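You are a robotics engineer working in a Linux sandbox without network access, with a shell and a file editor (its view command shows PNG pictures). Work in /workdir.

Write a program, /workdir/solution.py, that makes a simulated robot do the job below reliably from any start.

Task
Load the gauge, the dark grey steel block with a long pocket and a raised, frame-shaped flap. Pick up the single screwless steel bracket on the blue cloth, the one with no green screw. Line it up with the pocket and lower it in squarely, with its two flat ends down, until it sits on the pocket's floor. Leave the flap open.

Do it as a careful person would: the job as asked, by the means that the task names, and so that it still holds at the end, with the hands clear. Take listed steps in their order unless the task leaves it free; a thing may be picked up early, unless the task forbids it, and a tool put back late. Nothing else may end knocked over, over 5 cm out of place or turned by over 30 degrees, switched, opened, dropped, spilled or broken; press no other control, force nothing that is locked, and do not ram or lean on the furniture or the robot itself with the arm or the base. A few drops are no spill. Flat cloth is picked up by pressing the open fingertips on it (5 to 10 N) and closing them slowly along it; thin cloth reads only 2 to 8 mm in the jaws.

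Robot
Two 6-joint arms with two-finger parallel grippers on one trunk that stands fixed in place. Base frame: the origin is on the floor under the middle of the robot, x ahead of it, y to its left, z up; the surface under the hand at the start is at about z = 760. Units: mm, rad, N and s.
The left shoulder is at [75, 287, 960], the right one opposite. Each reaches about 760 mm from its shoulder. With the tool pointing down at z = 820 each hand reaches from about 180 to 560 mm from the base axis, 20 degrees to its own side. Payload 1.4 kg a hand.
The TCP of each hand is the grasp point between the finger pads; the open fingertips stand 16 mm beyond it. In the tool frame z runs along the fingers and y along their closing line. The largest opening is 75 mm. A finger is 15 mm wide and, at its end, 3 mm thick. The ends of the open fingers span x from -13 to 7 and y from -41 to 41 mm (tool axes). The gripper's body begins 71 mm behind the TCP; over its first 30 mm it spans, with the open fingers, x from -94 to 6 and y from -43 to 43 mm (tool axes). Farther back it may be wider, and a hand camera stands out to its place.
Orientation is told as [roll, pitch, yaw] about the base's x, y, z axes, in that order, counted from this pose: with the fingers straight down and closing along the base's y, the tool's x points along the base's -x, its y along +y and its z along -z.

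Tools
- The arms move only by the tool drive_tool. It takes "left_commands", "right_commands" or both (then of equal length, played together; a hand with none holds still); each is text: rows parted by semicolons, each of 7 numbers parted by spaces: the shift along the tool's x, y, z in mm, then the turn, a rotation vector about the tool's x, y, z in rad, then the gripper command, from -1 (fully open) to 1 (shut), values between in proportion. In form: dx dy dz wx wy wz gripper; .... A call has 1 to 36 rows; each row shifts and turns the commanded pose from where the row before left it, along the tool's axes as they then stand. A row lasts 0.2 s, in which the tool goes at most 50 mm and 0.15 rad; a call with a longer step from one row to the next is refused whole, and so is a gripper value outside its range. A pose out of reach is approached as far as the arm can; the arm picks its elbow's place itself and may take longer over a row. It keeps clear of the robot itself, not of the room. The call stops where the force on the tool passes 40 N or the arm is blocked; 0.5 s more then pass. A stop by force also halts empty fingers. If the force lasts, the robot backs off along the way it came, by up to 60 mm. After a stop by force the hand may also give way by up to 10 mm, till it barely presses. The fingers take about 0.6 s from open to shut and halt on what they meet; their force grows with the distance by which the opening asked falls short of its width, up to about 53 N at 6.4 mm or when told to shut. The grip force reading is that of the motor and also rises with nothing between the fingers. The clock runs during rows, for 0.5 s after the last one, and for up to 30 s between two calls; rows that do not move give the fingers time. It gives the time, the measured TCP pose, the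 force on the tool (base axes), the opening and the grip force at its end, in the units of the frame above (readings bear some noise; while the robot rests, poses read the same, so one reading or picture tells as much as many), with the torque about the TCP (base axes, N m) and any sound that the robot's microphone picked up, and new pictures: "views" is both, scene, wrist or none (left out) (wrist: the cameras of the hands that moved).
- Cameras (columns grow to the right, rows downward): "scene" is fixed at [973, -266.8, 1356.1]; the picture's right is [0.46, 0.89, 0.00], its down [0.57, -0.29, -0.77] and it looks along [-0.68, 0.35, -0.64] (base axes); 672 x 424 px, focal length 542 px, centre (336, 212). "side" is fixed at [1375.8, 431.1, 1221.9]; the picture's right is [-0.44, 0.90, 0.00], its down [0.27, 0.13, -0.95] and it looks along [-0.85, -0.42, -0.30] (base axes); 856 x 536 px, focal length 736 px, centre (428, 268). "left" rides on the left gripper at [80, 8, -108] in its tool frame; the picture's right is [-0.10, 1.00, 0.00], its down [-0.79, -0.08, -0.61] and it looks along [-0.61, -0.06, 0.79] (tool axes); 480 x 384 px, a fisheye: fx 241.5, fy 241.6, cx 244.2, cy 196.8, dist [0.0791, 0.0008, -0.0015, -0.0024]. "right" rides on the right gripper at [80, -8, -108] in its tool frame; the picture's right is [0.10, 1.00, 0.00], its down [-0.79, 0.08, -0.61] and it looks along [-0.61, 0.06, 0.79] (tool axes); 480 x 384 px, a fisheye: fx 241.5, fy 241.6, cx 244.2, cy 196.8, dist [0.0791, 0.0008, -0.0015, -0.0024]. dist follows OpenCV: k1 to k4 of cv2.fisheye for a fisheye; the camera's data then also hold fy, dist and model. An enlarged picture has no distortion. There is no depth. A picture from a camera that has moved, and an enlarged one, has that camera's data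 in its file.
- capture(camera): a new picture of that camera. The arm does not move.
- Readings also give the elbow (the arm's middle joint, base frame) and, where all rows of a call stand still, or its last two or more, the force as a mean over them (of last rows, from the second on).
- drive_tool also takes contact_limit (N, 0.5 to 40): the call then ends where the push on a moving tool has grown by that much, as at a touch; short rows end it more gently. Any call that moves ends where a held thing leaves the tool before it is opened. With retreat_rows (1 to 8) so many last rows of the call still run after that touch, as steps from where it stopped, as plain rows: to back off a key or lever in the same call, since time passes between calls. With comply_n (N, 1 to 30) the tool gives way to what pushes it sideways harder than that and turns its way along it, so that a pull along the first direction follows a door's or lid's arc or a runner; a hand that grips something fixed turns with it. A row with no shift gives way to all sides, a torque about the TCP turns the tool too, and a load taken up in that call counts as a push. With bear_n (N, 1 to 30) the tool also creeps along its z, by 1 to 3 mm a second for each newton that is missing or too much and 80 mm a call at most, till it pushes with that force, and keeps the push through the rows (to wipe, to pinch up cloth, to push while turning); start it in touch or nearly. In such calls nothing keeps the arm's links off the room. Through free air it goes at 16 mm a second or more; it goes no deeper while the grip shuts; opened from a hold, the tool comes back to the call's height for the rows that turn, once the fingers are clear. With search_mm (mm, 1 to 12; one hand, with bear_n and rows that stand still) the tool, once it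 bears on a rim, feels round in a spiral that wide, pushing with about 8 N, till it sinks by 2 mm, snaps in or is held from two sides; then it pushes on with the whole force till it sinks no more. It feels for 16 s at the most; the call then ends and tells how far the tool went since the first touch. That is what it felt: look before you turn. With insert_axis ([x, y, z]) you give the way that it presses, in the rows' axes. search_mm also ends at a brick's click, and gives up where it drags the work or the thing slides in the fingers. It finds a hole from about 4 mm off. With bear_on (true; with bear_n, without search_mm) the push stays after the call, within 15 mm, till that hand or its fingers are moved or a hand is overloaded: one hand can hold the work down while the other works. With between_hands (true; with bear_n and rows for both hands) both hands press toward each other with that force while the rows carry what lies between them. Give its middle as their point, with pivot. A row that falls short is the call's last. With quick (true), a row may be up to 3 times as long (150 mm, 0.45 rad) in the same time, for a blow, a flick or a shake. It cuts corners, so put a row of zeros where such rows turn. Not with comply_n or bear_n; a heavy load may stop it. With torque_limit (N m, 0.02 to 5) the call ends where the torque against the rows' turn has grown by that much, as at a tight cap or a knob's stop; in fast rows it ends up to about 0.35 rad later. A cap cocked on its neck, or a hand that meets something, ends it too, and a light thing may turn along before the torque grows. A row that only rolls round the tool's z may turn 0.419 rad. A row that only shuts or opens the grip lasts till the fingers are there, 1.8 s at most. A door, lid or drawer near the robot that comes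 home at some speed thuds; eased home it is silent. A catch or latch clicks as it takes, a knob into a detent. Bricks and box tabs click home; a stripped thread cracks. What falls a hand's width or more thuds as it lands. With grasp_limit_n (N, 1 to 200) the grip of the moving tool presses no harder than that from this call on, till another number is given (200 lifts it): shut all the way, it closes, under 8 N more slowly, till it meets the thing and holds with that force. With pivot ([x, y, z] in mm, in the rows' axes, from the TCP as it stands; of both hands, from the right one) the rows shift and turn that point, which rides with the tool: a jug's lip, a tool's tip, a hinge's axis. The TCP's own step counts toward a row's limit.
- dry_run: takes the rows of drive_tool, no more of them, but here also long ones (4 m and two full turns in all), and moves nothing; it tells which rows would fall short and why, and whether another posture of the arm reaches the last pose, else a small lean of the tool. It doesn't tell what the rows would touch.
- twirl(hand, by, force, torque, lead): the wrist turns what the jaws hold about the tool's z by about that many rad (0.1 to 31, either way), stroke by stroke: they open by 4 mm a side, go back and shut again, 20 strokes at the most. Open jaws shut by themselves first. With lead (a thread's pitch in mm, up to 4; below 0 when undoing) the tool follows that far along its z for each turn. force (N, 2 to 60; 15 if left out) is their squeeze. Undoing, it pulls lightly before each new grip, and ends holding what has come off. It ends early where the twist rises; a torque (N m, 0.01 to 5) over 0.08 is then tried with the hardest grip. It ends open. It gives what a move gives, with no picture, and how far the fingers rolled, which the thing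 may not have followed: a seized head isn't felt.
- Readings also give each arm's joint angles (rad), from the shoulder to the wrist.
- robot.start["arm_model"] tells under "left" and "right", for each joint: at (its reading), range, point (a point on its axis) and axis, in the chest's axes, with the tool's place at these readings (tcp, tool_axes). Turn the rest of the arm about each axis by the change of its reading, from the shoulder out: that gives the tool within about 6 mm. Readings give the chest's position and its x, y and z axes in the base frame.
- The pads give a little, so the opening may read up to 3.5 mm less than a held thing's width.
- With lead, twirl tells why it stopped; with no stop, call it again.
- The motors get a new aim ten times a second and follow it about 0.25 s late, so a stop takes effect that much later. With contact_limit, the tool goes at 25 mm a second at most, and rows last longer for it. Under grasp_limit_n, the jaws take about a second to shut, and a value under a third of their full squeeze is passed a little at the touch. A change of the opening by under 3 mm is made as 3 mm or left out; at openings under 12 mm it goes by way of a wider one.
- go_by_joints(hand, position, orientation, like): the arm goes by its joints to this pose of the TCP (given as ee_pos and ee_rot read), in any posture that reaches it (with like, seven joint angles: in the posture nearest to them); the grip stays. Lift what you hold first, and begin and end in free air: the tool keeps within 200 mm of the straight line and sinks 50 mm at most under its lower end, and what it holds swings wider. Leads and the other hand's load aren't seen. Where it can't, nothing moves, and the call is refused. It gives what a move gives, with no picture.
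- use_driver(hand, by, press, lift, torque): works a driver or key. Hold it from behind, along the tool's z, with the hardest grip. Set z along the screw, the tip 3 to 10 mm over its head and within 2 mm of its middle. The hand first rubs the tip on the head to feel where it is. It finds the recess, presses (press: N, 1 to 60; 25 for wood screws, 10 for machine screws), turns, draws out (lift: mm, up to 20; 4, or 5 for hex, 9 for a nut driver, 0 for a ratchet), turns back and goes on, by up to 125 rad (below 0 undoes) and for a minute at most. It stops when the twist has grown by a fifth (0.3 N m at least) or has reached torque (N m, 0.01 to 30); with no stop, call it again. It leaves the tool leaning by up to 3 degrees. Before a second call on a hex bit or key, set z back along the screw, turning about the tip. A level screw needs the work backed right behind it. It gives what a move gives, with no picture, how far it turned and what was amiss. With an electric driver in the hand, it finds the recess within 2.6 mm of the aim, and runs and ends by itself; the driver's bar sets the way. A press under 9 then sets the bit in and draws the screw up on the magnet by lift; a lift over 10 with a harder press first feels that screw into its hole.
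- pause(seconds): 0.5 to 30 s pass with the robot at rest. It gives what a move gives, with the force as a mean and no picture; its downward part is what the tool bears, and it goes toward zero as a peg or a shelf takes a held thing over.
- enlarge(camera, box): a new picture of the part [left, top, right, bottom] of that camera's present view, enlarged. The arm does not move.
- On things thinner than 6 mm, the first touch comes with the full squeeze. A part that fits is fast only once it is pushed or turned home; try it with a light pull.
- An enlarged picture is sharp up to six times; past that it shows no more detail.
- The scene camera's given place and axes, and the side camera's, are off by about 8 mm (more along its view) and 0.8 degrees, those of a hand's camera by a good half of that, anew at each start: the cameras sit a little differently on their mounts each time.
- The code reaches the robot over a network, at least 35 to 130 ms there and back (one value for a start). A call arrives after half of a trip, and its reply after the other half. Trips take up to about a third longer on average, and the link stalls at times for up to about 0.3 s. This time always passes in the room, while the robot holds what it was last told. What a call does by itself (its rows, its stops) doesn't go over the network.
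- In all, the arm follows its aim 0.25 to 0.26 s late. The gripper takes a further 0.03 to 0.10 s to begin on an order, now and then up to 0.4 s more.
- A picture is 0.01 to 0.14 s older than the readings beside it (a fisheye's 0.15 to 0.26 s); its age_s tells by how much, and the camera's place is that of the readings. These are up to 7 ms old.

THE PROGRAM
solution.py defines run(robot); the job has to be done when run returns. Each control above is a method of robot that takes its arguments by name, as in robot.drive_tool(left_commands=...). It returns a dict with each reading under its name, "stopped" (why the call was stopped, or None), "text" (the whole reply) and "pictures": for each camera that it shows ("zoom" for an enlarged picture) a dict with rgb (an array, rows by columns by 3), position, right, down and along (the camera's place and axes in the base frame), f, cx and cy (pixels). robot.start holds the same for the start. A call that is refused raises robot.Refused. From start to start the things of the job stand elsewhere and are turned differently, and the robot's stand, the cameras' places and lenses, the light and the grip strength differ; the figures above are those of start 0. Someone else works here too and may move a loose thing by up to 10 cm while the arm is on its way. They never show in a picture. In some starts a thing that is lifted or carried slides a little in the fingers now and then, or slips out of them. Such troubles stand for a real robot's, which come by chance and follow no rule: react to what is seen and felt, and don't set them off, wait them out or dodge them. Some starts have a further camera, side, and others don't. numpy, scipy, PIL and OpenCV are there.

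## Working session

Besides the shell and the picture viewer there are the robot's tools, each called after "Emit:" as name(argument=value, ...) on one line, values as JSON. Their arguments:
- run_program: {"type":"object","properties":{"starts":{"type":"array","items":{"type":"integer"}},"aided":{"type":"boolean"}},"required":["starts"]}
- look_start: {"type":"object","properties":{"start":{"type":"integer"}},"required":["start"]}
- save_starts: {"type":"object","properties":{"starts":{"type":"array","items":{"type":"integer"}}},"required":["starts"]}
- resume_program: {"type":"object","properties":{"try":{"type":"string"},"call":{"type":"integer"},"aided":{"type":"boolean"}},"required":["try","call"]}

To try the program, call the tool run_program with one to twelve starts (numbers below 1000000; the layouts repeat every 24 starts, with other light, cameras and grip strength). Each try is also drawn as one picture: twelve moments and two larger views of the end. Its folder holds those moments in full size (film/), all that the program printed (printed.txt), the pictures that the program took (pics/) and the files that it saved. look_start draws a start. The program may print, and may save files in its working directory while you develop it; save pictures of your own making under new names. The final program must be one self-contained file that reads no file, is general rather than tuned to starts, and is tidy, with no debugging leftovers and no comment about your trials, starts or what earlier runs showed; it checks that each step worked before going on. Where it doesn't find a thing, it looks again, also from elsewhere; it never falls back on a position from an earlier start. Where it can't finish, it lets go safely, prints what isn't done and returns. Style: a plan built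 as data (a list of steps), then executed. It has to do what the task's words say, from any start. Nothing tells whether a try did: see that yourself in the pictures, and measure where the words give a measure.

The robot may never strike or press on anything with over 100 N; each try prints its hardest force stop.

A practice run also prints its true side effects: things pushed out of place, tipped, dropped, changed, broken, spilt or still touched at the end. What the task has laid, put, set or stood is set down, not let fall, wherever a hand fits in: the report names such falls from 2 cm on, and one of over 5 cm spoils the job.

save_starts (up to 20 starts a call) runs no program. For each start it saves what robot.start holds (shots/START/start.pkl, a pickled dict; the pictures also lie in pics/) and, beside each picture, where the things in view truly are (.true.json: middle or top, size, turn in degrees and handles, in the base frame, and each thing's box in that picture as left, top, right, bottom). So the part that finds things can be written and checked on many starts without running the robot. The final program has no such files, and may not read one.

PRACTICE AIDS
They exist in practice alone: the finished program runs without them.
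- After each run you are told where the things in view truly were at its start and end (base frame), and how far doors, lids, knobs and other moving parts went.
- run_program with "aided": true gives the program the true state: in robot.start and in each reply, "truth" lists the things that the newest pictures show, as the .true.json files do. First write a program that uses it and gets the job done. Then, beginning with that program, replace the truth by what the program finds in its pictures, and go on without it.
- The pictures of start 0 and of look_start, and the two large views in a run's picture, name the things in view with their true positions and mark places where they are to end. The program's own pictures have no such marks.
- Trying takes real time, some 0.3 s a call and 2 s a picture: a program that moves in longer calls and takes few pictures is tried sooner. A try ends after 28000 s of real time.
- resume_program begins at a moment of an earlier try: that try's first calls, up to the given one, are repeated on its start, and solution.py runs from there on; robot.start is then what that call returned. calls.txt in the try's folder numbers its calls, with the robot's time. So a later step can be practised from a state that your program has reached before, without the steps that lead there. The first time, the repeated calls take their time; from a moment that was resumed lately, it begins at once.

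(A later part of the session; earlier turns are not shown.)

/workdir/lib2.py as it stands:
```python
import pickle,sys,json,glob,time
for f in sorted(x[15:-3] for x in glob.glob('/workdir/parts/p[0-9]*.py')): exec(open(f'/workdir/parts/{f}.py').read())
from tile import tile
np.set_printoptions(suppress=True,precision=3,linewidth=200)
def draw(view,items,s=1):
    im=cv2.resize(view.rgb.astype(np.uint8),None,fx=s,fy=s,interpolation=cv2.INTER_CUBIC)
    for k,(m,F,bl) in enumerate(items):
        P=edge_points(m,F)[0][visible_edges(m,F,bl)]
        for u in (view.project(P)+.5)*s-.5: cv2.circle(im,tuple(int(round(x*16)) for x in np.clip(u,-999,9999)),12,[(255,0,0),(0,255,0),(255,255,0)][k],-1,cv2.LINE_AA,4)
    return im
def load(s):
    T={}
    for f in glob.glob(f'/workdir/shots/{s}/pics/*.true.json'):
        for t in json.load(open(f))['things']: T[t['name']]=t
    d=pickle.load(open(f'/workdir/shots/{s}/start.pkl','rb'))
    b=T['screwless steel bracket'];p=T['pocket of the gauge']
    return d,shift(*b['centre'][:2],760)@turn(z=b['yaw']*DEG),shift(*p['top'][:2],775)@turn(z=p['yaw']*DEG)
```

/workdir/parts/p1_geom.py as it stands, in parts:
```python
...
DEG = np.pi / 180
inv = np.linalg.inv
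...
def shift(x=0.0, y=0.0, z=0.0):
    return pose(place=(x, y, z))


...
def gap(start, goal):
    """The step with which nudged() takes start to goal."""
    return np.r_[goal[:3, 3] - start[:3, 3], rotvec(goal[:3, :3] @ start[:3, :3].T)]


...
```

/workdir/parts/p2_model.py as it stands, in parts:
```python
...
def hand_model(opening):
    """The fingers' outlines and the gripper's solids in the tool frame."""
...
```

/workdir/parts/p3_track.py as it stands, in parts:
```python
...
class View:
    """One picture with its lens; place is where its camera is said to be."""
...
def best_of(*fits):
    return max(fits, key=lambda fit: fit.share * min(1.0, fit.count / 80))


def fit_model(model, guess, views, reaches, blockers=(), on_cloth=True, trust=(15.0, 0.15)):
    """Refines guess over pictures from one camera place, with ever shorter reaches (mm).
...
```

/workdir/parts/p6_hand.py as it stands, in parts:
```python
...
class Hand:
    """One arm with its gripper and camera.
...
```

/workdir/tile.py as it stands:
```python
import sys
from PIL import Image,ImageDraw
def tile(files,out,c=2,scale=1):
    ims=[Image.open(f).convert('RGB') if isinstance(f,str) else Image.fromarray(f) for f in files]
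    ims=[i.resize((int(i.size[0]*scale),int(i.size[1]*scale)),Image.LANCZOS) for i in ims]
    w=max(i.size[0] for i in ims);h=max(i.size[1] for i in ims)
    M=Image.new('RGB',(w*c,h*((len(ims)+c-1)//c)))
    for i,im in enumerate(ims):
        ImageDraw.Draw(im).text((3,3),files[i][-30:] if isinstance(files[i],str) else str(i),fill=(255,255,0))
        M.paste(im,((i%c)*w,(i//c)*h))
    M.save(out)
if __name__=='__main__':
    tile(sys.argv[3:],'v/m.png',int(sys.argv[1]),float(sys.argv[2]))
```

View /workdir/v/m.png

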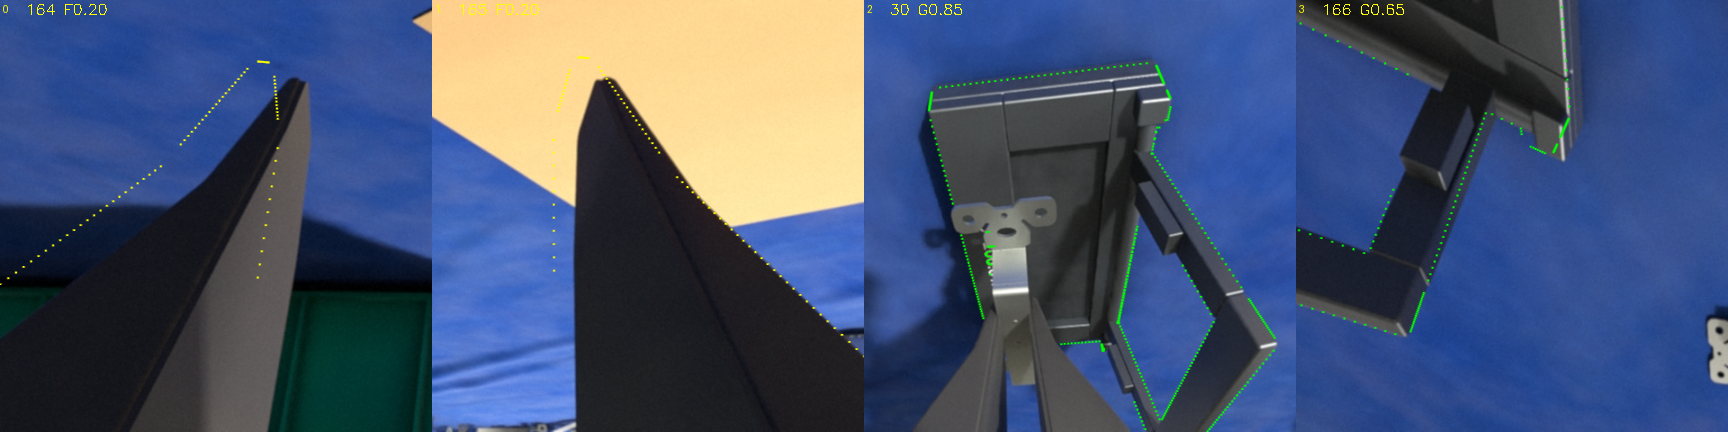

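```bash
cd /workdir && cat > t15.py <<'E'
from lib2 import *
def six(T): return np.r_[T[:3,3],Rotation.from_matrix(T[:3,:3]).as_euler('xyz')/DEG].round(1)
class Rb:
    def __init__(s,d): s.start=d
d,B,G=load(18);h=Hand(Rb(d),'right')
F,P=pickle.load(open('runs/012_start18/fits.pkl','rb'));v=[View(P[164]),View(P[165])]
M=hand_model(75.);g=inv(h.mount);print(six(h.mount))
R=[]
for a,b,c in product((-10,-5,0,5,10),(-10,-5,0,5,10),(-8,0,8)):
    f=fit_model(M,shift(a,b,c)@g,v,(6,5,4,3,2,1.4,1),(),False,(8,.006));R.append((round(f.share,2),a,b,c,six(inv(f.frame))))
R.sort(key=lambda r:-r[0])
for r in R[:3]+R[10:60:5]: print(r)
for s in range(40):
    d,B,G=load(s);o=[]
    for side in('left','right'):
        h=Hand(Rb(d),side);g=inv(h.mount)
        f=best_of(*[fit_model(M,shift(a,b)@g,[h.whole],(6,5,4,3,2,1.4,1),(),False,(8,.006)) for a,b in product((-6,0,6),repeat=2)])
        o.append('%.2f %s'%(f.share,gap(g,f.frame)[:3].round().astype(int)))
    print(s,*o,end=' | ' if s%3<2 else '\n')
E
python3 t15.py
```

```text
[  79.    -8.9 -107.5  -37.7    0.    84.3]
(np.float64(0.86), 0, 5, 0, array([  80.7,   -9.8, -108.3,  -37.6,   -0.4,   83.9]))
(np.float64(0.85), -5, 0, 0, array([  80.7,   -9.8, -108.3,  -37.6,   -0.4,   83.9]))
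(np.float64(0.85), -5, 0, 8, array([  80.7,   -9.8, -108.3,  -37.6,   -0.4,   83.9]))
(np.float64(0.85), 0, 5, -8, array([  80.7,   -9.8, -108.3,  -37.6,   -0.4,   83.9]))
(np.float64(0.85), 5, -5, 8, array([  80.7,   -9.8, -108.3,  -37.6,   -0.4,   83.9]))
(np.float64(0.84), 5, -10, 8, array([  80.7,   -9.8, -108.3,  -37.6,   -0.4,   83.9]))
(np.float64(0.45), -5, -5, -8, array([ 74.6,  -6.1, -97.1, -37.5,   0.1,  84.3]))
(np.float64(0.27), -5, 5, 8, array([  91.6,   -4.5, -123. ,  -37.5,   -0.1,   84.3]))
(np.float64(0.24), 5, 10, -8, array([ 81.8, -13. , -93.6, -37.7,   0.1,  84.4]))
(np.float64(0.21), -5, 10, 8, array([  91.5,   -3.2, -113.2,  -37.7,   -0. ,   84.3]))
(np.float64(0.19), -10, 5, 8, array([  89.4,   -2.7, -113.5,  -37.6,   -0. ,   84.3]))
(np.float64(0.15), -5, 10, 0, array([  87.8,   -4.5, -106.3,  -37.7,   -0.1,   84.3]))
(np.float64(0.14), -10, -5, 8, array([  77.4,   -1.4, -116. ,  -37.7,   -0. ,   84.3]))
0 1.00 [-3 -3  7] 1.00 [1 2 1] | 1 1.00 [ 4 -4 -5] 0.98 [ 1 -1  4] | 2 1.00 [ 0 -5  3] 1.00 [ 0  3 -3]
3 1.00 [0 1 2] 1.00 [-5 -5 13] | 4 1.00 [2 4 7] 1.00 [-2  6 -8] | 5 1.00 [-4  3 -1] 0.99 [ 1  4 -2]
6 0.96 [ 4  4 -4] 1.00 [ 3 -2  3] | 7 1.00 [-2  3 -4] 1.00 [ 1  6 -1] | 8 1.00 [ 1 -3 -3] 1.00 [4 2 5]
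9 1.00 [-2  1  3] 0.97 [ 1 -1  2] | 10 1.00 [-3  6  2] 1.00 [-5  1 -7] | 11 0.99 [ 1  2 -5] 1.00 [-1 -3 -7]
12 1.00 [ 6 -3 -6] 1.00 [-1 10 -6] | 13 1.00 [0 5 1] 0.98 [3 6 0] | 14 1.00 [-2  0  4] 1.00 [ 1 -2  3]
15 1.00 [-4  4 -4] 1.00 [2 6 5] | 16 1.00 [ 3  0 -2] 0.88 [ 0  4 -2] | 17 1.00 [-2 -3  6] 1.00 [-3  0  2]
18 0.99 [ 1  1 10] 0.97 [1 2 1] | 19 1.00 [0 0 6] 0.99 [ 0  1 -3] | 20 0.99 [3 0 6] 0.99 [-2 -4 -3]
21 1.00 [ 1 -6 -8] 0.99 [-3 -2 -4] | 22 1.00 [ 1 -2  9] 1.00 [-1  2 -1] | 23 1.00 [-7  3  2] 0.99 [-2  1 -2]
24 1.00 [-1 -2 -9] 1.00 [4 2 9] | 25 0.99 [4 4 5] 1.00 [  6   1 -10] | 26 1.00 [-2 -3 -5] 1.00 [-6 -1 -3]
27 1.00 [ 3  0 -3] 0.98 [1 0 3] | 28 0.99 [-2  2 -6] 1.00 [ 1  0 -4] | 29 1.00 [-1 -1  1] 0.98 [-2 -2 -4]
30 0.96 [-3  2 -1] 0.89 [-3 -1  3] | 31 1.00 [ 3 -1 -9] 1.00 [3 2 0] | 32 0.99 [ 0  1 -5] 0.90 [ 1  4 -1]
33 1.00 [  4   0 -10] 0.99 [ 0 -1 -2] | 34 0.99 [ 1 -4  6] 1.00 [ 0  2 -1] | 35 0.99 [-2  6 -3] 1.00 [ 0 -2 -1]
36 1.00 [ 1  0 -4] 1.00 [-1 10 -3] | 37 1.00 [-1  2 -5] 1.00 [-2 -2  3] | 38 1.00 [ 5 -4  2] 1.00 [ 2 -4 -3]
39 1.00 [ 2 -1  6] 1.00 [2 0 4] | 
```

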